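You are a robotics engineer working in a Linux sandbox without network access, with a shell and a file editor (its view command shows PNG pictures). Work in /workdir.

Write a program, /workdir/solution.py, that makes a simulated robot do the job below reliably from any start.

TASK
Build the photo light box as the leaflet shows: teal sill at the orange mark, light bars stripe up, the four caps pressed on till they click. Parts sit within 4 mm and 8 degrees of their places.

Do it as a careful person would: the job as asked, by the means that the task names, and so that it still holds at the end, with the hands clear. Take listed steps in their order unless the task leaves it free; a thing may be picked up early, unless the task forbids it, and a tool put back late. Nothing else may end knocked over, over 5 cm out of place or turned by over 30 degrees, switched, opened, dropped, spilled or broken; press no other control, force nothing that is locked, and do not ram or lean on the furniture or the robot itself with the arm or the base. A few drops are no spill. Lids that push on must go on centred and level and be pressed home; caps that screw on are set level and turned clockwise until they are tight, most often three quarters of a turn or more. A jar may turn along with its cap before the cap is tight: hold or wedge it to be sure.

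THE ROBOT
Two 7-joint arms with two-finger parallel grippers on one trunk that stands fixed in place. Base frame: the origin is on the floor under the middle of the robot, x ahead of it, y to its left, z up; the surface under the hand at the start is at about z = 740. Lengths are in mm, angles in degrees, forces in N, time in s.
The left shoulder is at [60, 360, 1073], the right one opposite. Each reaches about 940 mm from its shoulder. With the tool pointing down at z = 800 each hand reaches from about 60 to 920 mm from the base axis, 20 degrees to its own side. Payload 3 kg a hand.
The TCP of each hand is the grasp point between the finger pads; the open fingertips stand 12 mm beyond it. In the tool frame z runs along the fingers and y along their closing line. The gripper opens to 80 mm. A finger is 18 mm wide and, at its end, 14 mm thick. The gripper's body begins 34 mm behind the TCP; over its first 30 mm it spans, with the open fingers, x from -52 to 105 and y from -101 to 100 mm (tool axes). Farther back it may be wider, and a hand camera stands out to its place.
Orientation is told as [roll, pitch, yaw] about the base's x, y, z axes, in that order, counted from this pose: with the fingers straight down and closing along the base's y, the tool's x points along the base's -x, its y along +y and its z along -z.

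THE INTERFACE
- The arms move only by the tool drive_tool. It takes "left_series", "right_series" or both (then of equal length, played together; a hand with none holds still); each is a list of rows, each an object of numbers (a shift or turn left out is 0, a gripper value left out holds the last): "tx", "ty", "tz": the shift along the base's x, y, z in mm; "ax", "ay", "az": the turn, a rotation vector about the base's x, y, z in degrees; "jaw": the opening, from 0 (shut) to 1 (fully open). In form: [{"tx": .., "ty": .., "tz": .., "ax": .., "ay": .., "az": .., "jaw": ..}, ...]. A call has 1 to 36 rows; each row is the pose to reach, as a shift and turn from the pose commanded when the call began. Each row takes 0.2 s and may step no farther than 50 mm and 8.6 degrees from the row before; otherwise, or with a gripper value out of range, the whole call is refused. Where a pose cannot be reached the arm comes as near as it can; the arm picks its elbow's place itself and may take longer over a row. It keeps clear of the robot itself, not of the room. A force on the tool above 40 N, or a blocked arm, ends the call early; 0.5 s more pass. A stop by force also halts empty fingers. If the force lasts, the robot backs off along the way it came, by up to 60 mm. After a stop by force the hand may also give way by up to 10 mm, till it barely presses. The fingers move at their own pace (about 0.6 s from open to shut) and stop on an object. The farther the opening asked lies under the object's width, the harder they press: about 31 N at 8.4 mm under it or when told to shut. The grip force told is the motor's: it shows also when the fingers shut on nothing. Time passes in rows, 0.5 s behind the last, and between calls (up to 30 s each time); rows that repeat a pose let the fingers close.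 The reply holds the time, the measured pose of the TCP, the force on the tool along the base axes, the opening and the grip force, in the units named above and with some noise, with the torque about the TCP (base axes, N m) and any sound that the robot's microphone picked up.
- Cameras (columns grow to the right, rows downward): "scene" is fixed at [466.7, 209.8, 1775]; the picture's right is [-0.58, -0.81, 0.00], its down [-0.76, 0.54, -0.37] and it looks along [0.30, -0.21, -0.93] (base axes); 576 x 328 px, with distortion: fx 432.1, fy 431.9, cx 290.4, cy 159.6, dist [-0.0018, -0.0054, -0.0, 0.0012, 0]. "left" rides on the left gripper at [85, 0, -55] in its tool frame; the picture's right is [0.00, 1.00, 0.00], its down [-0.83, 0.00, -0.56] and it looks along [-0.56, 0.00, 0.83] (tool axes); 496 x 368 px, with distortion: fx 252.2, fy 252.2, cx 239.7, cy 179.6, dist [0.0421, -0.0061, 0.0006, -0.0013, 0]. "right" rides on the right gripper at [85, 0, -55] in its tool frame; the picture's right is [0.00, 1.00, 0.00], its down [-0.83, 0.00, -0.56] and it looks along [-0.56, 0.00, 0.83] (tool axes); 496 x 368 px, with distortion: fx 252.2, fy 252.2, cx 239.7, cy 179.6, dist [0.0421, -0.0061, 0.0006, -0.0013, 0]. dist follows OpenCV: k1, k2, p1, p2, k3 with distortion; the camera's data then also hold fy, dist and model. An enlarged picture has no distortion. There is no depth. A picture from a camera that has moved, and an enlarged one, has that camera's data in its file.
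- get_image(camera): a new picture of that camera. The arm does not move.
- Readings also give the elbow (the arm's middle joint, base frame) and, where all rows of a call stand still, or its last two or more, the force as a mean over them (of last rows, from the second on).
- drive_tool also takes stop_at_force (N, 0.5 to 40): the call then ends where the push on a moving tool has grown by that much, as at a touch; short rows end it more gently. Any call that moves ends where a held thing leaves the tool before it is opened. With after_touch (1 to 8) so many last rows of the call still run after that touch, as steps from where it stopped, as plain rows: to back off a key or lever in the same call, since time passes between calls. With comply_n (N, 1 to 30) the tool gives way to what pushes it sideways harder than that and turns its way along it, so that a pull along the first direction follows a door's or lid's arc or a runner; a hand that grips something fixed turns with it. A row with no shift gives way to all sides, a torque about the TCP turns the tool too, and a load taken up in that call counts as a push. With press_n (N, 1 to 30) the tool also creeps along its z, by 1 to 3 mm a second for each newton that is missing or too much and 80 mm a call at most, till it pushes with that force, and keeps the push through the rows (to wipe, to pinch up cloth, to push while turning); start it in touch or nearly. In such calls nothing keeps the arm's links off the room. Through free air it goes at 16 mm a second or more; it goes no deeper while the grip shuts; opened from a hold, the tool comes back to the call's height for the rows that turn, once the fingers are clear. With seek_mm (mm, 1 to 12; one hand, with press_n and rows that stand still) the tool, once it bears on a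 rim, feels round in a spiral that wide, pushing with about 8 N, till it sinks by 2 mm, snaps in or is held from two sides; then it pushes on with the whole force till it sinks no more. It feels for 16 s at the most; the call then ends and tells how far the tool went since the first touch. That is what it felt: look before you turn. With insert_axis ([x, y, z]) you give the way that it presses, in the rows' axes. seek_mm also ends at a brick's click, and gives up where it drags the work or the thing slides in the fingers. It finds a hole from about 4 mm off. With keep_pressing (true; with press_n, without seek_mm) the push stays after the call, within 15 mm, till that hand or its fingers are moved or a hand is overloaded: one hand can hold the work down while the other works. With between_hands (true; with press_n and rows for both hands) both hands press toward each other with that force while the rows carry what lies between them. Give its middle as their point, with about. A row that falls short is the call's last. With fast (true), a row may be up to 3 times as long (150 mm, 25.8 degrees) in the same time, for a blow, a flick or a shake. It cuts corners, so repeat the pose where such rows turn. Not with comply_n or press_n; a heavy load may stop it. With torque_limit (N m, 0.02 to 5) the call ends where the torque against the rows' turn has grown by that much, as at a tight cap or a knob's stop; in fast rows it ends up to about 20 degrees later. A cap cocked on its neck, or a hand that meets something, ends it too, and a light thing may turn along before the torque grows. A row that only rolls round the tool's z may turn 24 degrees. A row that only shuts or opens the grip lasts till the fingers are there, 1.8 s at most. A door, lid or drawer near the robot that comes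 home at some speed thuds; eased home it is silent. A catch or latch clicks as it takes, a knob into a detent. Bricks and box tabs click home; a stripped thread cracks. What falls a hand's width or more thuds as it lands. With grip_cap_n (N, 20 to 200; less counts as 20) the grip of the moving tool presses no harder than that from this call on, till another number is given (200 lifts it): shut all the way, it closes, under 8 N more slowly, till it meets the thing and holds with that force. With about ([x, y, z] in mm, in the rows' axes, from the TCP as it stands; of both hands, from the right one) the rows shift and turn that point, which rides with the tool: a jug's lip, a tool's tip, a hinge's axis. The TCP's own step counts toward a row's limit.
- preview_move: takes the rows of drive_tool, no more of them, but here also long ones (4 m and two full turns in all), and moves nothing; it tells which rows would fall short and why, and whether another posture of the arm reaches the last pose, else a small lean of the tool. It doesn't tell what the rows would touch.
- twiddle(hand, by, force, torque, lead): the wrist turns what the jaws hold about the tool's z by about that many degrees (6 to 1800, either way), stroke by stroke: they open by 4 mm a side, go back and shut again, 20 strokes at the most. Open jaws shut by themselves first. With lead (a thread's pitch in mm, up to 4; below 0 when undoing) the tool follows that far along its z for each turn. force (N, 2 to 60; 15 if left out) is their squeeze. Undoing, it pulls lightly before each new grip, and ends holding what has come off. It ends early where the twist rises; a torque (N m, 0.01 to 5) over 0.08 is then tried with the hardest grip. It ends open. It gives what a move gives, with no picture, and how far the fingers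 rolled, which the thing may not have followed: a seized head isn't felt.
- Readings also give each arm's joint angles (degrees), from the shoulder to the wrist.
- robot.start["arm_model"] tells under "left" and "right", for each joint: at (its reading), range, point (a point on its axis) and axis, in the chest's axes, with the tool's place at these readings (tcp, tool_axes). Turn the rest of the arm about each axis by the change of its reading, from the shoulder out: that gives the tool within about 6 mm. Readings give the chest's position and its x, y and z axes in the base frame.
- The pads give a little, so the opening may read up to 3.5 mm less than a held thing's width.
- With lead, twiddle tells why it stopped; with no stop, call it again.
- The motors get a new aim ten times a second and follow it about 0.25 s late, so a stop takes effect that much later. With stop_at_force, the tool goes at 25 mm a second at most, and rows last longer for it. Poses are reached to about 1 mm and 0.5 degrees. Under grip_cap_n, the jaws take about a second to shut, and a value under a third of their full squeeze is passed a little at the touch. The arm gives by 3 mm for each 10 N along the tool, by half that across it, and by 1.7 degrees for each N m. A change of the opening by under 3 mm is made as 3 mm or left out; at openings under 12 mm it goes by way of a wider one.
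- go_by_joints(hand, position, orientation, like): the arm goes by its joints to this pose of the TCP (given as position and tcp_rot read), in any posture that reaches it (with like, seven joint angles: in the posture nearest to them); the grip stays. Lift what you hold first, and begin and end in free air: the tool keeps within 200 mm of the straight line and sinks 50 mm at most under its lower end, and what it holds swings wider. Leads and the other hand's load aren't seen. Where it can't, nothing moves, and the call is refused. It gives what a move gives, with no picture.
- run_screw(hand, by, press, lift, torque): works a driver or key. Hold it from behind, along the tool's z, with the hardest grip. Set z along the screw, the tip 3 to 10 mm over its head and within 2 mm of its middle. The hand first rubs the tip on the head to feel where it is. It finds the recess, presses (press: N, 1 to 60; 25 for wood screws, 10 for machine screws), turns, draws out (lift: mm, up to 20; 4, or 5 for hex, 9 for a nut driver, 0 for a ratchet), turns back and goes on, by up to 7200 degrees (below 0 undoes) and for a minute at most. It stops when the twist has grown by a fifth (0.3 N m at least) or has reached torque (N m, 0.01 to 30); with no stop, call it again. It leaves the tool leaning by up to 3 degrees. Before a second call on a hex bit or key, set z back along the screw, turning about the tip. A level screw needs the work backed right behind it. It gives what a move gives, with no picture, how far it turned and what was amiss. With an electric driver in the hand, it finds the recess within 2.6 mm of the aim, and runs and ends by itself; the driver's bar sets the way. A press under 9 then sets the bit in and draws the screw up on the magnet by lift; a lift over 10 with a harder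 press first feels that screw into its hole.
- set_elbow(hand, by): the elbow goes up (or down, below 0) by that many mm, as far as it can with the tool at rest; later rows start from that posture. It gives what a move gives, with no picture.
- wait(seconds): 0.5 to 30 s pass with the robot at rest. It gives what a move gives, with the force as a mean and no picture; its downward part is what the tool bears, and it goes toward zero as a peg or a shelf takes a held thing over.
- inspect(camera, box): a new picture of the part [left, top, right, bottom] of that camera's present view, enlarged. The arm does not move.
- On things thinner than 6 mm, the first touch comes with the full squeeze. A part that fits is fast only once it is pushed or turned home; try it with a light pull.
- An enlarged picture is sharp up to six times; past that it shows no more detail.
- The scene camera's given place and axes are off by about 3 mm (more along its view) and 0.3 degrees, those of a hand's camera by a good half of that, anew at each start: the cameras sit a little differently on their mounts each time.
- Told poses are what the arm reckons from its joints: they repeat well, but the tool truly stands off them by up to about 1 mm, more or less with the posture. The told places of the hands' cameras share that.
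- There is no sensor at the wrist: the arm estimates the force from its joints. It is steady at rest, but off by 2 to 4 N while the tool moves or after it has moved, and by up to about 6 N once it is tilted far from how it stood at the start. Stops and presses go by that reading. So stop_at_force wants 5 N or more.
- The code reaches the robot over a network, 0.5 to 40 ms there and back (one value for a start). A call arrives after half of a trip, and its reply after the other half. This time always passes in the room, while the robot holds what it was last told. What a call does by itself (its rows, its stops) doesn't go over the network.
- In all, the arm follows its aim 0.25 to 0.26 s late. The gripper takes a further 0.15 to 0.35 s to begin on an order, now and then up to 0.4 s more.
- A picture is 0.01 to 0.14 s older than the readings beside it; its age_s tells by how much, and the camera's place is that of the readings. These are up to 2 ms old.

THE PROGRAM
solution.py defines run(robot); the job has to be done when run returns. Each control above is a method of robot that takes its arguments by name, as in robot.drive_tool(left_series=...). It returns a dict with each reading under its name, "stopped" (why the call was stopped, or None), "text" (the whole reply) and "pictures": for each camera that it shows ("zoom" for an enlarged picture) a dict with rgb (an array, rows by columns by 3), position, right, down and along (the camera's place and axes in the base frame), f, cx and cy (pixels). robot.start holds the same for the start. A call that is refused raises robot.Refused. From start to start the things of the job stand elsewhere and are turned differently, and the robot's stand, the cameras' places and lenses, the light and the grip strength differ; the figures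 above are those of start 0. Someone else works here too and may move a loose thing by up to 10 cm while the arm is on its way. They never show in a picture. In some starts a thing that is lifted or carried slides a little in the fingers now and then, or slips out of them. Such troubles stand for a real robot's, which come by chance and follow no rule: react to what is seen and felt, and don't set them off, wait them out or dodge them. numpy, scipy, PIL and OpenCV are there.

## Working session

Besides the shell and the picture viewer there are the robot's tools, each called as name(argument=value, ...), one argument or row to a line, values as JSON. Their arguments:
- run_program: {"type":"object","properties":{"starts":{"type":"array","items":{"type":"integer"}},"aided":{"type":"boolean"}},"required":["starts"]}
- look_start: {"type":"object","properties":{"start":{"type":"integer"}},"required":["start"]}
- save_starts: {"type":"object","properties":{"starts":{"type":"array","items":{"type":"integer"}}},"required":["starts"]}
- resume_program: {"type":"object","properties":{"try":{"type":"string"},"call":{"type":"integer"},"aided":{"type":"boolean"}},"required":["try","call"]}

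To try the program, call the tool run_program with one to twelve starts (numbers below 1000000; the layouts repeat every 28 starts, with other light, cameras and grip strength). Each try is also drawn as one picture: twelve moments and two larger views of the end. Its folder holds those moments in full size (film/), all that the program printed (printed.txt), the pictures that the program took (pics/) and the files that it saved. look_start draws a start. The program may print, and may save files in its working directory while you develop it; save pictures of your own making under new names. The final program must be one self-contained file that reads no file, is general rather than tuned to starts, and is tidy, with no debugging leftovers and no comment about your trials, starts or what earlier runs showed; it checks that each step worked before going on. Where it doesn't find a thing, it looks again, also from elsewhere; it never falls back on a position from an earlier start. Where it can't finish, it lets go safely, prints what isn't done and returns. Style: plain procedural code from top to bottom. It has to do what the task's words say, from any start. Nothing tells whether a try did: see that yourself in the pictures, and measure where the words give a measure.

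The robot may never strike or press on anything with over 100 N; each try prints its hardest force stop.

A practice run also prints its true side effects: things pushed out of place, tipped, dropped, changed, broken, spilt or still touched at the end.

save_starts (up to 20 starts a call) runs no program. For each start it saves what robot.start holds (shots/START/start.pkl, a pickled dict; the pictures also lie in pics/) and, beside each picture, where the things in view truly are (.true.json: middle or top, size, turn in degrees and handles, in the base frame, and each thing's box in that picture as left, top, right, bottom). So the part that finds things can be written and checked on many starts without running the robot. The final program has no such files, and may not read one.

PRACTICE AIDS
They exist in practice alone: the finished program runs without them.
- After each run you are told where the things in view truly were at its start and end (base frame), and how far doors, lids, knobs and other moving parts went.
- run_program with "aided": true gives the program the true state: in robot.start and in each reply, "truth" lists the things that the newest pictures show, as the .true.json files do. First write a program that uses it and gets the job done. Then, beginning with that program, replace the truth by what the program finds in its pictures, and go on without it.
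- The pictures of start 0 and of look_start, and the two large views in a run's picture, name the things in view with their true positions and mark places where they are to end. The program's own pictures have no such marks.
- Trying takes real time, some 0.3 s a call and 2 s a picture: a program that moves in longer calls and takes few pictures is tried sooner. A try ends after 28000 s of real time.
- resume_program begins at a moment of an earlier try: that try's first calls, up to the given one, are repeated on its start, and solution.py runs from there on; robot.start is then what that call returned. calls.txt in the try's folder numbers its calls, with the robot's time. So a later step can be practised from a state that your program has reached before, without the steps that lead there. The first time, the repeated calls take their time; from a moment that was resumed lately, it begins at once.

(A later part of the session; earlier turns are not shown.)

```bash
cd /workdir && cat src/f_plan.py src/e_lost.py
```

```text
# ---------------------------------------------------------------- choosing a hand and a grip

# How far above its place a part first meets something.
ENTRY = dict(base=0, plinth=12, post=SOCKET_DEPTH, backdrop=POST_TOP - DECK, diffuser=POST_TOP - DECK,
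             sill=POST_TOP - DECK, rail=27.5, bar=19.5, cap=9.5, roof=15)
TIPPED = ("plinth", "post", "cap")      # these can be tipped up between the fingers when they have fallen over


def open_width(name, skew=0):
    return KINDS[name].width + (16 if name in SLABS else 14 + abs(skew) / 2)


def hover_height(name):
    return ENTRY[name] + (46 if name in SLABS else 25)


def grip_of(way, skew=0):
    """The tool's pose in the frame of the part that it holds."""
    return way.pads @ pose(turn=(skew, 0, 0)) @ pose(turn=(0, way.lean, 0)) @ DOWN @ pose(-PAD * UP)


def dip_of(lean):
    """How much lower the fingertips' corners come when the tool leans about the pads."""
    return 9.5 * np.sin(np.radians(abs(lean))) - PAD_TIP * (1 - np.cos(np.radians(lean)))


def ways_to_hold(hand, name):
    """The ways to hold a part: where the pads sit, how the tool leans and what that costs in sureness."""
    tall = name in SLABS or name == "post"
    ways = []
    for lean in (0, -10, 10, -20, 20, -30, 30, -40, 40, -45, 45, -50, 50):
        dip = dip_of(lean)
        for along in (0, -15, 15, -30, 30, -45, 45) if name in SLABS + BEAMS else (0,):
            for higher in (0, 4) if name in SLABS else (0,) if tall else (0, 6 + dip, 9) if name in BEAMS else (dip,):
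                for yaw in range(0, 180, 15) if name == "roof" else (0,):
                    cost = (lean / (20 if tall else 12)) ** 2 + (along / 30) ** 2 + higher / 4 * (name in SLABS + BEAMS)
                    pads = flat((along, 0, KINDS[name].grip_height + higher), yaw)
                    ways.append(SimpleNamespace(pads=pads, lean=lean, cost=cost))
    tools = np.array([grip_of(way) for way in ways])
    room = gaps(tools[:, None] @ np.array([s[0] for s in PALM]), np.array([s[1] for s in PALM]), KINDS[name].solids)
    for way, T in zip(ways, tools):
        view = foreseen(hand, T)
        way.cost += 3 * (not inside(view, project(view, KINDS[name].tips), 12).any())
    return [way for way, gap in zip(ways, room) if gap > 2]


def strain(hand, tools, heights):
    """What it costs the arm to stand at these heights above these tool poses."""
    cost = np.zeros(len(tools))
    for height in heights:
        span, twist, _, _ = posture(hand, raised(tools, height))
        here = (np.maximum(span - STRETCH_LIMIT + 30, 0) / 20) ** 2 + (np.maximum(np.abs(twist) - 135, 0) / 15) ** 2
        here += 0.002 * np.abs(twist - 45 * SIDE[hand])
        cost = np.maximum(cost, np.where((span < STRETCH_LIMIT) & (np.abs(twist) < TWIST_LIMIT - 4), here, np.inf))
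    return cost


def way_out(pads):
    """The direction, as near to upward as may be, in which open fingers leave a part from these pads."""
    return unit(UP - pads[..., 2:3, 1] * pads[..., :3, 1])


def crowding(hand, part, tools, heights, out=UP, width=None):
    """What it costs to come so near to other things with open fingers, or to catch another part in shutting them."""
    gap = np.min([clearance(hand, raised(raised(tools, h, out), 4), width or open_width(part.kind), leave_out=[part])
                  for h in heights], 0)
    pads = raised(tools, min(heights), out)[:, None] @ [pose((0, s * KINDS[part.kind].width / 2, PAD)) for s in SIGNS]
    caught = gaps(pads, np.tile((9, 1.5, 9), (2, 1)), part_solids([part])) < -0.5
    return np.where(gap > 3, (np.maximum(12 - gap, 0) / 4) ** 2 + 25 * caught, np.inf)


def whim(count):
    """Costs drawn by lot, so that a step that has failed is tried in other ways."""
    return np.random.default_rng(S.attempt).uniform(0, 4 * max(S.attempt - 1, 0), count)


def best_turns(hand, part, at, ways, heights, skews=(0,), falls=(0,)):
    """For each way to hold the part at that pose: the least cost, and the turn, skew and fall that give it."""
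    turns = KINDS[part.kind].turns
    options = [(spun(360 * k / turns), skew) for k in range(turns) for skew in skews]
    tools = np.array([at @ turn @ grip_of(way, skew) for way in ways for turn, skew in options])
    out = way_out(np.array([at @ turn @ way.pads for way in ways for turn, _ in options]))
    base = np.tile([skew ** 2 / max(1.5 * max(skews), 1) for _, skew in options], len(ways))
    base += strain(hand, tools, heights) + whim(len(tools)) + (tools[:, 2, 1] / 0.15) ** 2 * (turns == 24)
    costs = np.full((len(tools), len(falls)), np.inf)
    usable = np.isfinite(base) & (tools[:, 2, 2] < -0.5)
    for column, fall in enumerate(falls if usable.any() else ()):
        costs[usable, column] = base[usable] + fall / 3 + 3 * (fall > 0) + crowding(
            hand, part, tools[usable], {max(h, fall) for h in heights}, out[usable], open_width(part.kind, max(skews)))
    costs = costs.reshape(len(ways), -1)
    return costs.min(1), [options[i // len(falls)] + (falls[i % len(falls)],) for i in costs.argmin(1)]


def plan_for(hand, part, place, afresh=False):
    """The best way for that hand to bring the part to a place on the base: from where it is, or from a fresh grip."""
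    name = part.kind
    ways = ways_to_hold(hand, name)
    skews = (0, -4, 4, -8, 8, -12, 12, -16, 16) if name in SLABS else (0,)
    falls = (0, 5, 10, 15, 20, 25, 30, 40, 50) if name in SLABS else (0,)
    top = hover_height(name)
    pick_cost, picks = best_turns(hand, part, part.at, ways, (0, 30, 60), skews)
    place_cost, places = best_turns(hand, part, S.base.at @ place, ways, (0, top / 2, top), falls=falls)
    cost = np.array([way.cost for way in ways]) + (0 if afresh else pick_cost) + place_cost
    best = cost.argmin()
    return SimpleNamespace(action=fetch, cost=cost[best], hand=hand, part=part, way=ways[best], tries=0,
                           pick_turn=picks[best][0], skew=picks[best][1], place=place @ places[best][0],
                           fall=places[best][2])


def free_spot(hand, part, grips, pitches=(0,), room=14):
    """The best place on a tray for the part, pitched by one of these angles, that allows these grips; and its cost."""
    middle, half, _ = KINDS[part.kind].solids[0]
    half = half + (room - 14, 0, 0)
    lies = [pose(turn=(0, pitch, 0)) for pitch in pitches]
    lies = [raised(lie, np.abs(lie[2, :3]) @ half + S.base.at[2, 3] - TABLE) @ inv(middle) for lie in lies]
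    spots = []
    for name, tray in S.trays.items():
        low, high = np.array([TRAYS[name]["x"], TRAYS[name]["y"]]).T
        poses = np.array([flat((x, y, 0), yaw) for x in range(low[0], high[0], 22) for y in range(low[1], high[1], 22)
                          for yaw in range(0, 360, 45)])
        poses = (poses[:, None] @ lies).reshape(-1, 4, 4)
        centres, extent = (poses @ middle)[:, :2, 3], np.abs(poses[:, :2, :3]) @ half + 10
        poses = tray @ poses[((centres - extent > low) & (centres + extent < high)).all(1)]
        spots += list(poses[gaps((poses @ middle)[:, None], half[None], S.holders + part_solids([part])) > 14])
    spots = np.reshape(spots, (-1, 4, 4))
    cost = norm(spots[:, :3, 3] - part.at[:3, 3]) / 200 + 1 - (spots @ grips[0])[:, :3, 0] @ (part.at @ grips[0])[:3, 0]
    for grip in grips:
        cost += np.where((spots @ grip)[:, 2, 2] < -0.4, strain(hand, spots @ grip, (0, 60)), np.inf)
    spots, cost = spots[np.isfinite(cost)], cost[np.isfinite(cost)]
    if not len(spots):
        return part.origin, np.inf
    cost += sum(crowding(hand, part, spots @ grip, (0,)) for grip in grips)
    return spots[cost.argmin()], cost.min()


def fallen(part):
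    return tilt_of(part.at) > 50


def slanted(height, lean, back, cost=0, pitches=(0,), then=()):
    """A way to hold a part from any side; pitches: how it is put down; then: the grips that are to follow."""
    return SimpleNamespace(pads=pose(height * UP + put(pose(turn=(0, lean, 0)), back * UP)), lean=lean,
                           cost=cost + back / 3, pitches=pitches, then=list(then))


def ways_to_right(part):
    """The ways to tip a fallen part up by a quarter turn, or else to lay it down where that can be done."""
    post = part.kind == "post"
    height = KINDS["post"].grip_height if post else KINDS[part.kind].solids[0][0][2, 3]
    sides = [(s, back) for s in SIGNS for back in (3, 6, 9, 12)]
    if tilt_of(part.at) > 135:
        ways = [slanted(height, s * 135, back, 0, (-s * 108,)) for s, back in sides]
        return ways + [slanted(height, 180, 3, 30, (180,), [grip_of(slanted(height, -135, 9))])]
    tipping = slanted(height, -55 if post else -45, 9)
    return [slanted(height, s * lean, back, lean / 20, (0,) if post else (-s * 18,))
            for s, back in sides for lean in ((45, 55, 65) if post else (45,))] + [
        slanted(along, s * lean, back, 30 + abs(lean - 90) / 5, (-s * 90,), [spun(90 + s * 90) @ grip_of(tipping)])
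        for s, back in sides for lean in (65, 90, 115) for along in ((70, 30, 115, 15) if post else (height,))]


def plan_to_shift(hand, part, skews=(0,)):
    """The best way for that hand to put the part down in the open, nearer to upright if it has fallen over."""
    ways = ways_to_right(part) if fallen(part) else [
        SimpleNamespace(**vars(way), pitches=(0,), then=[]) for way in ways_to_hold(hand, part.kind)]
    costs, picks = best_turns(hand, part, part.at, ways, (0, 30, 60), skews)
    costs += [way.cost for way in ways]
    best = SimpleNamespace(cost=np.inf)
    for index in np.argsort(costs):
        if costs[index] + 5 >= best.cost:
            break
        spot, cost = free_spot(hand, part, [grip_of(ways[index])] + ways[index].then, ways[index].pitches)
        if costs[index] + cost < best.cost:
            best = SimpleNamespace(action=fetch, cost=costs[index] + cost, hand=hand, part=part, way=ways[index],
                                   pick_turn=picks[index][0], skew=picks[index][1], place=None, spot=spot)
    return best


def sides_of(name):
    """Frames in the middle of a box-shaped part, turned in all 24 ways, with its half sizes along their axes."""
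    middle, half, _ = KINDS[name].solids[0]
    frames = [middle @ pose(turn=turn) for turn in Rotation.create_group("O").as_rotvec(degrees=True)]
    return [(frame, (half @ np.abs(frame[:3, :3])).round(1)) for frame in frames]


def ways_to_grab(part):
    """The ways to take a plate or a beam by any edge from above, with the fingers askew to it if need be."""
    ways = []
    for (frame, (length, width, height)), skew, lean in product(
            sides_of(part.kind), range(-65, 66, 5), (0, -20, 20, -40, 40)):
        askew, plate, lying = pose(turn=(skew, 0, 0)), width < 2, part.at @ frame
        axes, gain = lying @ askew @ pose(turn=(0, lean, 0)), (lying @ askew - lying)[2, 2]
        if width > 15 or axes[2, 2] < 0.55 or (gain < -0.05 if plate else abs(skew) > 30):
            continue
        upright = frame[2, 2] > 0.5 or (frame[2, 2] < -0.5 and part.kind != "bar")
        cost = (skew / (25 if plate else 12)) ** 2 + (lean / 20) ** 2 + 12 * (not upright)
        for along, depth in product(np.unique(np.linspace(-1, 1, 7) * max(length - 14, 0)),
                                    (3, 6) if height < 2 else (7, 12, 17)):
            edge, slant = frame @ pose((along, 0, height)), (depth + dip_of(lean) + 2) * np.tan(np.radians(skew))
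            ways.append(SimpleNamespace(
                edge=edge, skew=skew, lean=lean, depth=depth, upright=upright, rise=2 * height * gain * plate,
                pads=edge @ askew @ pose((0, -slant / 2, PAD_TIP - depth)), opening=2 * width + abs(slant) + 11,
                cost=cost + (along / 30) ** 2 + 60 / depth))
    return ways


def plan_to_grab(hand, part, place):
    """The best way for that hand to take a plate or a beam however it lies."""
    best, ways = SimpleNamespace(cost=np.inf), ways_to_grab(part)
    then = plan_for(hand, part, place, afresh=True) if part.kind in SLABS else SimpleNamespace(cost=0)
    tools = np.array([part.at @ grip_of(way) for way in ways])
    costs = strain(hand, tools, (0, 60)) + [way.cost + then.cost for way in ways] + whim(len(ways))
    costs[clearance(hand, raised(tools, 4), 10, leave_out=[part]) < -4] = np.inf
    for index in np.argsort(costs):
        way = ways[index]
        if costs[index] >= best.cost:
            break
        if gaps(*arm_boxes(hand, tools[[index]], PALM), moved(part.at, KINDS[part.kind].solids))[0] > 3:
            out = way_out(part.at @ way.pads)
            cost = costs[index] + crowding(hand, part, tools[[index]], (0, 25), out, way.opening)[0]
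            if cost < best.cost:
                best = SimpleNamespace(action=salvage, cost=cost, hand=hand, part=part, way=way, place=None,
                                       spot=part.at, then=then)
    return best


def plan_to_take(parts, place):
    """The plan to right a fallen part, else to bring one to the place, else to get one out of where it lies badly."""
    standing = [part for part in parts if not fallen(part)]
    for some, planner in (([part for part in parts if fallen(part) and part.kind in TIPPED], plan_to_shift),
                          (standing, lambda hand, part: plan_for(hand, part, place)),
                          ([part for part in standing if part.kind not in SLABS], plan_to_shift),
                          ([part for part in parts if part.kind == "post"],
                           lambda hand, part: plan_to_shift(hand, part, (-20, 20, -40, 40))),
                          ([part for part in parts if part.kind in SLABS + BEAMS],
                           lambda hand, part: plan_to_grab(hand, part, place))):
        plans = [planner(hand, part) for hand in S.hands for part in some]
        if any(np.isfinite(plan.cost) for plan in plans):
            return min(plans, key=lambda plan: plan.cost)
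    return None


def ways_to_touch(part):
    """The ways to rest both fingertips, or one of an open hand, on top of the part; the best first."""
    solid = KINDS[part.kind].solids[0]
    points, normals = skin(solid, 400)
    points = (0.7 * points + 0.3 * normals * dot(points, normals))[normals @ part.at[2, :3] > 0.8]
    points = put(part.at @ solid[0], points[::len(points) // 16 + 1])
    leans = [(0, 0, 0)] + [put(spun(way), (lean, 0, 0)) for lean in (18, 36, 52) for way in range(0, 360, 45)]
    turns = np.array([pose(turn=lean) @ spun(yaw) @ DOWN for lean in leans for yaw in range(0, 360, 20)])
    ways = []
    for hand, side in product(S.hands if len(points) else (), (0, -1, 1)):
        tips = (0, 47 * side, PAD + PAD_TIP) - np.clip(10 * turns[:, 2, :3], -1, 1) * (9.5, 7.5 if side else 14.5, 0)
        tools = np.repeat(turns[None], len(points), 0)
        tools[..., :3, 3] = points[:, None] - np.einsum("nij,nj->ni", turns[:, :3, :3], tips)
        cost = np.add.outer(2 * norm((points - points.mean(0)) / solid[1].max()), 10 * (1 + turns[:, 2, 2])).ravel()
        tools = tools.reshape(-1, 4, 4)
        cost += strain(hand, tools, (0, 50)) + abs(side) + whim(len(tools))
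        for height in (6, 25, 50):
            for some in np.array_split(np.flatnonzero(np.isfinite(cost)), 8):
                cost[some[clearance(hand, raised(tools[some], height), 80 * abs(side)) < 4]] = np.inf
        ways += [SimpleNamespace(cost=cost[k], hand=hand, tool=tools[k], opening=80 * abs(side))
                 for k in np.argsort(cost)[:100] if np.isfinite(cost[k])]
    return sorted(ways, key=lambda way: way.cost)


def plan_to_drag(part, place):
    """The plan to draw a part with a fingertip along a free way, to where a hand can take it."""
    start, ways = part.at, ways_to_touch(part)
    middle, half, is_round = KINDS[part.kind].solids[0]
    inward = unit(S.shoulder[nearest_hand(start[:3, 3])] - start[:3, 3])
    shifts = [put(spun(way), (length, 0, 0)) for length in (45, 80, 120) for way in range(0, 360, 20)]
    for by in sorted(shifts, key=lambda by: norm(by) / 60 - 2 * unit(by) @ inward):
        path = np.array([pose(t * by) for t in np.linspace(0, 1, 9)])
        room = gaps((path @ raised(start, 3) @ middle)[:, None], half[None] * (1 - 0.2 * is_round * (1 - UP)),
                    S.furniture + part_solids([part]))
        along = put(inv(S.bench), (path[-1] @ start @ middle)[:3, 3])[0]
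        if room.min() < min(room[0], 2) - 1.5 or along < S.front:
            continue
        way = next((way for way in ways if in_reach(way.hand, path @ way.tool).all() and clearance(
            way.hand, raised(path @ way.tool, 2), way.opening, leave_out=[part]).min() > 3), None)
        part.at = pose(0.75 * by) @ start
        helps = way and plan_to_take([part], place)
        part.at = start
        if helps:
            return SimpleNamespace(action=drag, part=part, by=by, **vars(way))
    return None


def choose(parts, place):
    plan = plan_to_take(parts, place)
    for part in parts:
        plan = plan or plan_to_drag(part, place)
    if not plan:
        raise Stuck(f"no hand can get at the {parts[0].kind}")
    return plan


# ---------------------------------------------------------------- finding a part again, however it lies

LOOK_ALIKE = [("diffuser", "roof", "base"), ("backdrop", "bar", "plinth"), ("post",) + SLABS + BEAMS]
OVER = pose(turn=(180, 0, 0))
# Parts that are known by a patch on one face: the patch's colour and its shape.
MARKS = dict(plinth=[("plinth", drum(24, (21.9, 22)))],
             bar=[("bar", block(40, 3, (9.9, 10))), ("diffuser", block(58, 6, (0, 0.1)))])


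def region_of(view, solid):
    region = np.zeros(view["image"].shape[:2], np.uint8)
    cv2.fillConvexPoly(region, cv2.convexHull(project(view, corners([solid], 2)).round().astype(np.int32)), 1)
    return region > 0


def evidence(view, part, colour):
    """For each pixel, how much it speaks for the part. A post is known by its streaks, any other by a colour."""
    if colour in view:
        return view[colour]
    scale = view["f"] / (view["eye"][2, 3] - TABLE)
    if part.kind == "post":
        gx, gy = (slope.mean(2) for slope in slopes(view, 0.7))
        signs = np.dstack([gx * gx - gy * gy, 2 * gx * gy]) / (gx * gx + gy * gy + 25 ** 2)[..., None]
    else:
        signs = 2 * colour_mask(view, colour).astype(np.float32) - 1
        spot = put(inv(S.bench), on_plane(view, np.indices(signs.shape[::-1]).T, TABLE))[:, 0].reshape(signs.shape)
        signs[(spot < S.front - 70) | (spot > S.back + 60)] = 0
    alike = next((names for names in LOOK_ALIKE if colour in names[:3]), ()) + (part.kind, "post")
    for other in S.parts:
        for solid in moved(other.at, KINDS[other.kind].solids) if not other.lost else ():
            region = region_of(view, solid)
            if other.kind in alike:
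                signs[region] = 0
            elif part.kind != "post":
                signs[region] = np.maximum(signs[region], -0.15)
    for solid in moved(view["tool"], finger_solids(view["opening"])):
        signs[region_of(view, solid)] = 0
    signs[[0, -1]] = signs[:, [0, -1]] = 0
    view[colour] = cv2.GaussianBlur(signs, (0, 0), (2.0 if part.kind == "post" else 1.0) * scale)
    return view[colour]


def skin(solid, count):
    """Points spread evenly over a solid about its middle, and their normals."""
    _, half, is_round = solid
    spots = 2 * ((np.arange(count)[:, None] * (0.8192, 0.6710, 0.5497) + 0.37) % 1) - 1
    axis = np.searchsorted(np.cumsum(1 / half) / (1 / half).sum(), (np.arange(count) + 0.5) / count)
    normals = np.eye(3)[axis] * np.sign(spots)
    spots = np.where(normals != 0, normals, spots)
    if is_round:
        spots[:, :2] = unit(spots[:, :2]) * np.abs(spots[:, :2]).max(1, keepdims=True)
        normals[axis < 2] = spots[axis < 2] * (1, 1, 0)
    return spots * half, normals


def agreement(view, signs, name, mark, poses):
    """From -1 to 1, how well the evidence agrees with a solid of the part at each of these poses of its middle."""
    middles, turns = poses[:, :3, 3], poses[:, :3, :3]
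    ray = unit(view["eye"][:3, 3] - middles)
    if name == "post":
        axis = middles[:, None] + np.linspace(-58, 58, 10)[:, None] * turns[:, None, :, 2]
        side = np.cross(ray, turns[:, :, 2])
        x, y = unit(np.diff(project(view, axis[:, [0, -1]]), axis=1)).transpose(2, 0, 1)
        streaks = [dot(sample(signs, project(view, axis + offset * unit(side)[:, None])),
                       np.dstack([y * y - x * x, -2 * x * y])).mean((1, 2)) for offset in (-8, -3, 3, 8)]
        return (np.min(streaks, 0) + np.mean(streaks, 0) / 3) * np.minimum(4 * norm(side), 1)
    points, normals = skin(mark, 150)
    offset = (mark[0] - KINDS[name].solids[0][0])[:3, 3]
    facing = np.maximum(ray[:, None] @ turns @ normals.T, 0)[:, 0] * (normals @ offset >= 0)
    seen = sample(signs, project(view, middles[:, None] + (points + offset) @ turns.transpose(0, 2, 1)))
    return (facing * seen).sum(1) / np.sqrt(facing.sum(1) * 75 + 1)


def rough_poses(part, views, near, radius, colour, mark):
    """Some poses, within a radius of a point, at which the part explains the pictures well."""
    random = np.random.default_rng(0)
    at, half, is_round = KINDS[part.kind].solids[0]
    signs = [evidence(view, part, colour) for view in views]
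    room, found, many = S.furniture[:-1] + part_solids([part]), [], 12000
    tries = np.tile(np.eye(4), (many, 1, 1))
    tilts = np.radians(random.choice([0, 0, 0, 0, 20, 45, 70, 80, 90, 90, 90], many))
    tries[:, :3, :3] = Rotation.from_euler("ZXZ", np.c_[random.uniform(0, 7, many), tilts,
                                                        random.integers(0, 4, many) * np.pi / 2]).as_matrix()
    tries = tries @ OVER if mark[0][2, 3] < at[2, 3] else tries
    heights = TABLE + np.abs(tries[:, 2, :3]) @ half + random.exponential(22, many)
    for k, view in enumerate(views):
        odds = norm(signs[k]) ** 2 if part.kind == "post" else np.maximum(signs[k], 0)
        pixels = np.c_[np.nonzero(odds + 1)[::-1]]
        within = norm(on_plane(view, pixels, heights.mean()) - near) < 2 * radius + 200
        odds = (odds.ravel().astype(float) + 1e-6) * within
        picks = pixels[random.choice(len(odds), len(heights[k::len(views)]), p=odds / odds.sum())]
        tries[k::len(views), :3, 3] = on_plane(view, picks, heights[k::len(views), None])

    def shape(poses):
        return poses[:, :3, :3] * half @ poses[:, :3, :3].transpose(0, 2, 1)

    def merit(poses):
        score = np.mean([agreement(view, s, part.kind, mark, poses) for view, s in zip(views, signs)], 0)
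        score -= 0.05 * (norm((poses[:, :3, 3] - near)[:, :2]) / radius) ** 4
        for other in found:
            apart, unlike = norm(poses[:, :3, 3] - other[:3, 3]), norm(norm(shape(poses) - shape(other[None])))
            score -= apart < half.max() if is_round else apart + unlike < half.max() / 2
        best = np.argsort(-score)[:400]
        gap = gaps(poses[best, None], half[None] * (0.8 if is_round else 1), room)
        return best[np.argsort(0.01 * np.maximum(np.abs(gap) - 4, 0) - score[best])]

    for _ in range(2 if is_round or part.kind in MARKS else 3):
        poses = tries
        for size in 0.78 ** np.arange(14):
            best = merit(poses)[:int(15 + 120 * size)]
            noise = random.normal(size=(1200, 6)) * random.uniform(0.2, 1.3, (1200, 1)) * size
            noise[:len(best)] = 0
            poses = poses[np.resize(best, 1200)]
            poses[:, :3, 3] += noise[:, :3] * (3 + half.max() / 10)
            poses[:, :3, :3] = poses[:, :3, :3] @ Rotation.from_rotvec(noise[:, 3:] * 0.25).as_matrix()
        found.append(poses[0])
    return [T @ inv(at) for T in found]


def ways_to_lie(name, at):
    """Poses that are hard to tell from this one by colour alone."""
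    middle, _, is_round = KINDS[name].solids[0]
    centre = at @ middle
    level = pose(centre[:3, 3])
    level[:3, :3] = np.c_[centre[:3, 0], unit(np.cross(UP, centre[:3, 0])), np.zeros(3)]
    level[:3, 2] = np.cross(level[:3, 0], level[:3, 1])
    poses = [centre, centre @ OVER]
    if is_round:
        level = pose(centre[:3, 3])
        poses += [level, level @ OVER] + [level @ spun(yaw) @ pose(turn=(0, 90, 0)) for yaw in range(0, 360, 45)]
    elif name in BEAMS + ("sill",):
        poses += [level @ pose(turn=(roll, 0, 0)) for roll in range(-90, 270, 30)]
    elif name == "post":
        poses = [T @ pose(z * UP) for T in poses for z in (-12, -4, 4, 12)]
        if abs(centre[2, 2]) > 0.7:
            poses += [pose((*centre[:2, 3], z)) @ middle for z in (FELT - 4, TABLE + DECK)]
        poses = [T @ spun(yaw) for T in poses for yaw in (0, 45)]
    lowest = dict(post=-0.7, bar=-2, cap=-2, plinth=-2).get(name, -0.01)
    return [T @ inv(middle) for T in poses if T[2, 2] > lowest]


def marks_of(name):
    return MARKS.get(name, [(name, KINDS[name].solids[0])])


def telltale(part, views, at):
    """How well that shows which tells this pose from like ones: a post's pin, any other part's colours."""
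    if part.kind == "post":
        return fit(views, pin_outline, at, np.full(6, 0.3))[1]
    middle = (at @ KINDS[part.kind].solids[0][0])[None]
    return np.mean([agreement(view, evidence(view, part, colour), part.kind, mark, middle)[0]
                    for view in views for colour, mark in marks_of(part.kind)])


def best_fit(part, views, guess):
    """The best fit of the part near a guess, in a pose that none of its like takes up; and its merit."""
    kind = KINDS[part.kind]
    middle, half, is_round = kind.solids[0]
    search = np.r_[4, 4, 4, np.minimum(np.degrees(4 / np.sqrt(half @ half - half ** 2)), 20)]
    search[5] *= kind.turns < 24
    fits = [fit(views, kind.outline, T, search, search, middle) for T in ways_to_lie(part.kind, guess)]
    others = S.furniture[:1] + part_solids([other for other in S.parts if other.kind != part.kind])
    room = gaps(np.array([[T @ middle] for T, _ in fits]), half[None] * (0.7 if is_round else 1), others)
    return max(((T, (support + 0.3 * telltale(part, views, T)) * (gap > -4)) for (T, support), gap in zip(fits, room)),
               key=lambda f: f[1])


def looks_at(point, subjects, margin, turns):
    """For each set of points, pictures of it from the sides that these turns of the hand give."""
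    views = []
    for turn in turns:
        hand = overlook(point, turn + 10 * (S.attempt % 2))
        views.append([picture(hand, [], points, margin) for points in subjects])
    return list(zip(*views))


def find_again(part):
    """Looks for a lost part, first about its last place, then on the trays and between them."""
    kind, part.lost = KINDS[part.kind], True
    spots = sorted([tray_middle(name) for name in TRAYS] + [S.base.at[:3, 3]], key=lambda s: norm(s - part.at[:3, 3]))
    found = []
    for near, radius in [(np.r_[part.at[:2, 3], TABLE], 130)] + [(spot, 220) for spot in spots]:
        views, = looks_at(near, [near + ring(radius, 0, 12)[:, :3]], 20, (0, 70, 140))
        guesses = [best_fit(part, views, T)[0] for colour, mark in marks_of(part.kind)
                   for T in rough_poses(part, views, near, radius, colour, mark)]
        if norm(part.origin[:2, 3] - near[:2]) < radius:
            guesses.append(best_fit(part, views, part.origin)[0])
        closer = looks_at(near, [corners(moved(T, kind.solids)) for T in guesses], 15, (140, 70, 0))
        found += [best_fit(part, views, T) for views, T in zip(closer, guesses)]
        at, merit = max(found, key=lambda f: f[1])
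        if merit > 0.55:
            break
    if merit < 0.42:
        raise Trouble(f"the {part.kind} was not found")
    part.at, part.lost, part.spread = at, False, np.array([3, 3, 2, 2, 2, 2.0 * (kind.turns < 24)])


def find_base_again():
    """Looks for the base after it has been moved; what stands on it has gone along."""
    for turn in (0, 45, 90, 135):
        hand = overlook(S.base.at[:3, 3], turn)
        for at in sightings(hand, picture(hand, S.parts), "base")[:1]:
            at = flat((*at[:2, 3], S.base.at[2, 3]), yaw_of(at))
            for part in placed(*KINDS):
                part.at = at @ inv(S.base.at) @ part.at
            S.base.at, S.base.lost = at, False
            return
    raise Trouble("the base was not found")
```

run_program(
  starts=[173,174,175,186,187,168],
  aided=true,
)

```text
start 173: the program ran to its end; ended at 1183 s after 986 calls; force stops 0; side effects: none; picture: runs/039_start173/film.png
truly, at the start (base frame, mm): light box base middle [649.0, 391.0, 762.0], turned -40.0 degrees; show plinth middle [500.0, 494.0, 759.0], turned -50.0 degrees; grooved post middle [623.0, 580.0, 827.0], turned -50.0 degrees; grooved post middle [863.0, 352.0, 827.0], turned -50.0 degrees; grooved post middle [569.0, 536.0, 827.0], turned -50.0 degrees; grooved post middle [810.0, 307.0, 827.0], turned -50.0 degrees; backdrop panel middle [518.0, 710.0, 800.0], turned -50.0 degrees; diffuser panel middle [476.0, 675.0, 800.0], turned -50.0 degrees; diffuser panel middle [433.0, 640.0, 800.0], turned -50.0 degrees; front sill middle [393.0, 607.0, 762.0], turned -50.0 degrees; side rail middle [370.0, 560.0, 760.0], turned -50.0 degrees; light bar middle [777.0, 133.0, 761.0], turned -50.0 degrees; side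 rail middle [329.0, 527.0, 760.0], turned -50.0 degrees; light bar middle [737.0, 99.0, 761.0], turned -50.0 degrees; diffuser roof middle [932.0, 205.0, 761.0], turned -50.0 degrees; corner cap middle [798.0, 246.0, 755.0], turned -46.0 degrees
truly, at the end (base frame, mm): light box base middle [696.0, 436.0, 762.0], turned -35.0 degrees; show plinth middle [696.0, 436.0, 783.0], turned -86.0 degrees; grooved post middle [801.0, 454.0, 825.0], turned -35.0 degrees; grooved post middle [592.0, 419.0, 825.0], turned -125.0 degrees; grooved post middle [678.0, 541.0, 825.0], turned -35.0 degrees; grooved post middle [714.0, 332.0, 825.0], turned -125.0 degrees; backdrop panel middle [740.0, 498.0, 824.0], turned -35.0 degrees; diffuser panel middle [635.0, 480.0, 824.0], turned 55.0 degrees; diffuser panel middle [757.0, 394.0, 824.0], turned 55.0 degrees; front sill middle [653.0, 375.0, 786.0], turned -35.0 degrees; side rail middle [635.0, 480.0, 882.0], turned 55.0 degrees; light bar middle [653.0, 375.0, 891.0], turned -35.0 degrees; side rail middle [757.0, 393.0, 882.0], turned 54.0 degrees; light bar middle [740.0, 498.0, 891.0], turned -35.0 degrees; diffuser roof middle [932.0, 205.0, 761.0], turned -50.0 degrees; corner cap middle [801.0, 454.0, 903.0], turned -27.0 degrees
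171 Trying again: the post did not go in.
700 Trying again: the left arm fell short.
726 Trying again: the left arm fell short.
752 Trying again: the left arm fell short.
778 Trying again: the left arm fell short.
804 Trying again: the left arm fell short.
830 Trying again: the left arm fell short.
856 Trying again: the left arm fell short.
882 Trying again: the left arm fell short.
908 Trying again: the left arm fell short.
934 Trying again: the left arm fell short.
960 Trying again: the left arm fell short.
981 Trying again: go_by_joints was refused: it found no way there; nothing moved.
981 Stopped, as go_by_joints was refused: it found no way there; nothing moved. Not yet in place: roof.

start 174: the program ran to its end; ended at 1029 s after 833 calls; force stops 0; side effects: none; picture: runs/039_start174/film.png
truly, at the start (base frame, mm): light box base middle [745.0, -36.0, 762.0], turned 82.0 degrees; show plinth middle [746.0, 156.0, 759.0], turned -93.0 degrees; grooved post middle [895.0, 136.0, 827.0], turned -93.0 degrees; grooved post middle [905.0, -198.0, 827.0], turned -90.0 degrees; grooved post middle [825.0, 140.0, 827.0], turned -93.0 degrees; grooved post middle [835.0, -198.0, 827.0], turned -90.0 degrees; backdrop panel middle [906.0, 303.0, 800.0], turned -93.0 degrees; diffuser panel middle [852.0, 306.0, 800.0], turned -93.0 degrees; diffuser panel middle [797.0, 309.0, 800.0], turned -93.0 degrees; front sill middle [745.0, 312.0, 762.0], turned -93.0 degrees; side rail middle [695.0, 294.0, 760.0], turned -93.0 degrees; light bar middle [697.0, -310.0, 761.0], turned -90.0 degrees; side rail middle [643.0, 296.0, 760.0], turned -93.0 degrees; light bar middle [645.0, -310.0, 761.0], turned -90.0 degrees; diffuser roof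 middle [862.0, -355.0, 761.0], turned -90.0 degrees; corner cap middle [792.0, -197.0, 755.0], turned 179.0 degrees
truly, at the end (base frame, mm): light box base middle [697.0, -2.0, 762.0], turned 81.0 degrees; show plinth middle [697.0, -1.0, 783.0], turned -124.0 degrees; grooved post middle [634.0, 84.0, 825.0], turned -99.0 degrees; grooved post middle [612.0, -64.0, 825.0], turned -99.0 degrees; grooved post middle [783.0, 62.0, 826.0], turned -99.0 degrees; backdrop panel middle [623.0, 10.0, 824.0], turned -99.0 degrees; diffuser panel middle [686.0, -76.0, 824.0], turned -9.0 degrees; diffuser panel middle [708.0, 72.0, 824.0], turned -9.0 degrees; front sill middle [771.0, -13.0, 786.0], turned 81.0 degrees; side rail middle [685.0, -76.0, 882.0], turned -8.0 degrees; light bar middle [623.0, 10.0, 891.0], turned -99.0 degrees; side rail middle [708.0, 73.0, 882.0], turned -9.0 degrees; light bar middle [771.0, -13.0, 891.0], turned -98.0 degrees; diffuser roof middle [697.0, 0.0, 894.0], turned -98.0 degrees; corner cap middle [612.0, -64.0, 903.0], turned -120.0 degrees; corner cap middle [760.0, -87.0, 903.0], turned -42.0 degrees
454 Trying again: the rail slipped out of the fingers.
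829 The light box is built.

start 175: the program ran to its end; ended at 895 s after 722 calls; force stops 0; side effects: none; picture: runs/039_start175/film.png
truly, at the start (base frame, mm): light box base middle [764.0, -91.0, 762.0], turned -92.0 degrees; show plinth middle [578.0, 97.0, 759.0], turned 112.0 degrees; grooved post middle [829.0, 71.0, 827.0], turned -96.0 degrees; grooved post middle [856.0, -262.0, 827.0], turned -91.0 degrees; grooved post middle [759.0, 78.0, 827.0], turned -96.0 degrees; grooved post middle [786.0, -261.0, 827.0], turned -91.0 degrees; backdrop panel middle [848.0, 237.0, 800.0], turned -96.0 degrees; diffuser panel middle [793.0, 242.0, 800.0], turned -96.0 degrees; diffuser panel middle [739.0, 248.0, 800.0], turned -96.0 degrees; front sill middle [687.0, 253.0, 762.0], turned -96.0 degrees; side rail middle [637.0, 237.0, 760.0], turned -96.0 degrees; light bar middle [646.0, -370.0, 761.0], turned -91.0 degrees; side rail middle [585.0, 242.0, 760.0], turned -96.0 degrees; light bar middle [594.0, -369.0, 761.0], turned -91.0 degrees; diffuser roof middle [810.0, -418.0, 761.0], turned -91.0 degrees; corner cap middle [725.0, -279.0, 755.0], turned 95.0 degrees
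truly, at the end (base frame, mm): light box base middle [623.0, -53.0, 762.0], turned -101.0 degrees; show plinth middle [623.0, -53.0, 783.0], turned 92.0 degrees; grooved post middle [536.0, -113.0, 826.0], turned -101.0 degrees; grooved post middle [563.0, 34.0, 825.0], turned -10.0 degrees; grooved post middle [683.0, -141.0, 826.0], turned -101.0 degrees; backdrop panel middle [697.0, -67.0, 824.0], turned -101.0 degrees; diffuser panel middle [610.0, -127.0, 824.0], turned -10.0 degrees; diffuser panel middle [638.0, 20.0, 824.0], turned -11.0 degrees; front sill middle [550.0, -40.0, 786.0], turned -101.0 degrees; side rail middle [610.0, -127.0, 882.0], turned -11.0 degrees; light bar middle [549.0, -39.0, 891.0], turned 80.0 degrees; side rail middle [637.0, 21.0, 882.0], turned -10.0 degrees; light bar middle [697.0, -67.0, 891.0], turned 80.0 degrees; diffuser roof middle [623.0, -53.0, 894.0], turned -100.0 degrees; corner cap middle [536.0, -113.0, 903.0], turned 115.0 degrees; corner cap middle [711.0, 7.0, 903.0], turned 32.0 degrees
718 The light box is built.

start 186: the program ran to its end; ended at 1111 s after 850 calls; force stops 0; side effects: none; picture: runs/039_start186/film.png
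truly, at the start (base frame, mm): light box base middle [740.0, 8.0, 762.0], turned -87.0 degrees; show plinth middle [748.0, 176.0, 759.0], turned -90.0 degrees; grooved post middle [898.0, 165.0, 827.0], turned -90.0 degrees; grooved post middle [886.0, -158.0, 827.0], turned -85.0 degrees; grooved post middle [828.0, 165.0, 827.0], turned -90.0 degrees; grooved post middle [816.0, -164.0, 827.0], turned -85.0 degrees; backdrop panel middle [899.0, 332.0, 800.0], turned -90.0 degrees; diffuser panel middle [844.0, 332.0, 800.0], turned -90.0 degrees; diffuser panel middle [789.0, 332.0, 800.0], turned -90.0 degrees; front sill middle [737.0, 331.0, 762.0], turned -90.0 degrees; side rail middle [689.0, 310.0, 760.0], turned -90.0 degrees; light bar middle [688.0, -287.0, 761.0], turned -85.0 degrees; side rail middle [637.0, 310.0, 760.0], turned -90.0 degrees; light bar middle [636.0, -291.0, 761.0], turned -85.0 degrees; diffuser roof middle [858.0, -384.0, 758.0], turned 102.0 degrees; corner cap middle [775.0, -177.0, 755.0], turned -101.0 degrees
truly, at the end (base frame, mm): light box base middle [675.0, 15.0, 762.0], turned -85.0 degrees; show plinth middle [675.0, 15.0, 783.0], turned -59.0 degrees; grooved post middle [594.0, 84.0, 826.0], turned -85.0 degrees; grooved post middle [606.0, -66.0, 825.0], turned -85.0 degrees; grooved post middle [756.0, -54.0, 825.0], turned -85.0 degrees; backdrop panel middle [751.0, 21.0, 824.0], turned -85.0 degrees; diffuser panel middle [670.0, 90.0, 824.0], turned 5.0 degrees; diffuser panel middle [682.0, -60.0, 824.0], turned 5.0 degrees; front sill middle [600.0, 9.0, 786.0], turned -85.0 degrees; side rail middle [670.0, 90.0, 882.0], turned 4.0 degrees; light bar middle [601.0, 10.0, 891.0], turned -86.0 degrees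; side rail middle [681.0, -60.0, 882.0], turned 5.0 degrees; light bar middle [749.0, 20.0, 891.0], turned -86.0 degrees; diffuser roof middle [675.0, 16.0, 894.0], turned 94.0 degrees; corner cap middle [756.0, -54.0, 903.0], turned -65.0 degrees; corner cap middle [744.0, 96.0, 903.0], turned -10.0 degrees
492 Trying again: the bar slipped out of the fingers.
578 Trying again: the bar slipped out of the fingers.
846 The light box is built.

start 187: the program ran to its end; ended at 878 s after 728 calls; force stops 0; side effects: none; picture: runs/039_start187/film.png
truly, at the start (base frame, mm): light box base middle [707.0, -42.0, 762.0], turned -95.0 degrees; show plinth middle [714.0, 172.0, 759.0], turned 91.0 degrees; grooved post middle [855.0, 118.0, 827.0], turned -90.0 degrees; grooved post middle [857.0, -205.0, 827.0], turned -90.0 degrees; grooved post middle [785.0, 118.0, 827.0], turned -90.0 degrees; grooved post middle [787.0, -205.0, 827.0], turned -90.0 degrees; backdrop panel middle [857.0, 285.0, 800.0], turned -90.0 degrees; diffuser panel middle [802.0, 285.0, 800.0], turned -90.0 degrees; diffuser panel middle [747.0, 285.0, 800.0], turned -90.0 degrees; front sill middle [695.0, 285.0, 762.0], turned -90.0 degrees; side rail middle [647.0, 264.0, 760.0], turned -90.0 degrees; light bar middle [649.0, -317.0, 761.0], turned -90.0 degrees; side rail middle [595.0, 264.0, 760.0], turned -90.0 degrees; light bar middle [597.0, -317.0, 761.0], turned -90.0 degrees; diffuser roof middle [818.0, -433.0, 758.0], turned -75.0 degrees; corner cap middle [749.0, -234.0, 755.0], turned 60.0 degrees
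truly, at the end (base frame, mm): light box base middle [658.0, -32.0, 762.0], turned -98.0 degrees; show plinth middle [658.0, -33.0, 783.0], turned 144.0 degrees; grooved post middle [574.0, -97.0, 826.0], turned -98.0 degrees; grooved post middle [594.0, 52.0, 826.0], turned -8.0 degrees; grooved post middle [743.0, 32.0, 825.0], turned -98.0 degrees; grooved post middle [723.0, -117.0, 825.0], turned -98.0 degrees; backdrop panel middle [733.0, -43.0, 824.0], turned -98.0 degrees; diffuser panel middle [649.0, -107.0, 824.0], turned -8.0 degrees; diffuser panel middle [669.0, 42.0, 824.0], turned -8.0 degrees; front sill middle [585.0, -23.0, 786.0], turned -98.0 degrees; side rail middle [648.0, -107.0, 882.0], turned -8.0 degrees; light bar middle [584.0, -23.0, 891.0], turned -98.0 degrees; side rail middle [669.0, 42.0, 882.0], turned -8.0 degrees; light bar middle [733.0, -43.0, 891.0], turned -98.0 degrees; diffuser roof middle [658.0, -32.0, 894.0], turned -98.0 degrees; corner cap middle [574.0, -97.0, 903.0], turned 67.0 degrees
724 The light box is built.

start 168: the program ran to its end; ended at 1126 s after 880 calls; force stops 0; side effects: none; picture: runs/039_start168/film.png
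truly, at the start (base frame, mm): light box base middle [710.0, -36.0, 762.0], turned -98.0 degrees; show plinth middle [743.0, 144.0, 759.0], turned 163.0 degrees; grooved post middle [872.0, 125.0, 827.0], turned -92.0 degrees; grooved post middle [855.0, -198.0, 827.0], turned -90.0 degrees; grooved post middle [802.0, 127.0, 827.0], turned -92.0 degrees; grooved post middle [785.0, -198.0, 827.0], turned -90.0 degrees; backdrop panel middle [880.0, 291.0, 800.0], turned -92.0 degrees; diffuser panel middle [825.0, 293.0, 800.0], turned -92.0 degrees; diffuser panel middle [770.0, 295.0, 800.0], turned -92.0 degrees; front sill middle [718.0, 297.0, 762.0], turned -92.0 degrees; side rail middle [669.0, 277.0, 760.0], turned -92.0 degrees; light bar middle [647.0, -310.0, 761.0], turned -90.0 degrees; side rail middle [617.0, 279.0, 760.0], turned -92.0 degrees; light bar middle [595.0, -310.0, 761.0], turned -90.0 degrees; diffuser roof middle [812.0, -355.0, 761.0], turned -90.0 degrees; corner cap middle [772.0, -233.0, 755.0], turned -12.0 degrees
truly, at the end (base frame, mm): light box base middle [666.0, -17.0, 762.0], turned -98.0 degrees; show plinth middle [666.0, -17.0, 783.0], turned -67.0 degrees; grooved post middle [582.0, -81.0, 825.0], turned -98.0 degrees; grooved post middle [602.0, 67.0, 825.0], turned -8.0 degrees; grooved post middle [730.0, -101.0, 825.0], turned -98.0 degrees; backdrop panel middle [740.0, -27.0, 824.0], turned -98.0 degrees; diffuser panel middle [656.0, -91.0, 824.0], turned -8.0 degrees; diffuser panel middle [677.0, 58.0, 824.0], turned -8.0 degrees; front sill middle [591.0, -7.0, 786.0], turned -98.0 degrees; side rail middle [655.0, -91.0, 882.0], turned -8.0 degrees; light bar middle [591.0, -7.0, 891.0], turned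 -97.0 degrees; side rail middle [676.0, 58.0, 882.0], turned -8.0 degrees; light bar middle [740.0, -27.0, 891.0], turned -97.0 degrees; diffuser roof middle [666.0, -17.0, 894.0], turned -97.0 degrees; corner cap middle [582.0, -81.0, 903.0], turned -55.0 degrees; corner cap middle [730.0, -101.0, 903.0], turned -172.0 degrees
344 Trying again: the diffuser is not where it was.
689 Trying again: the cap slipped out of the fingers.
876 The light box is built.
```

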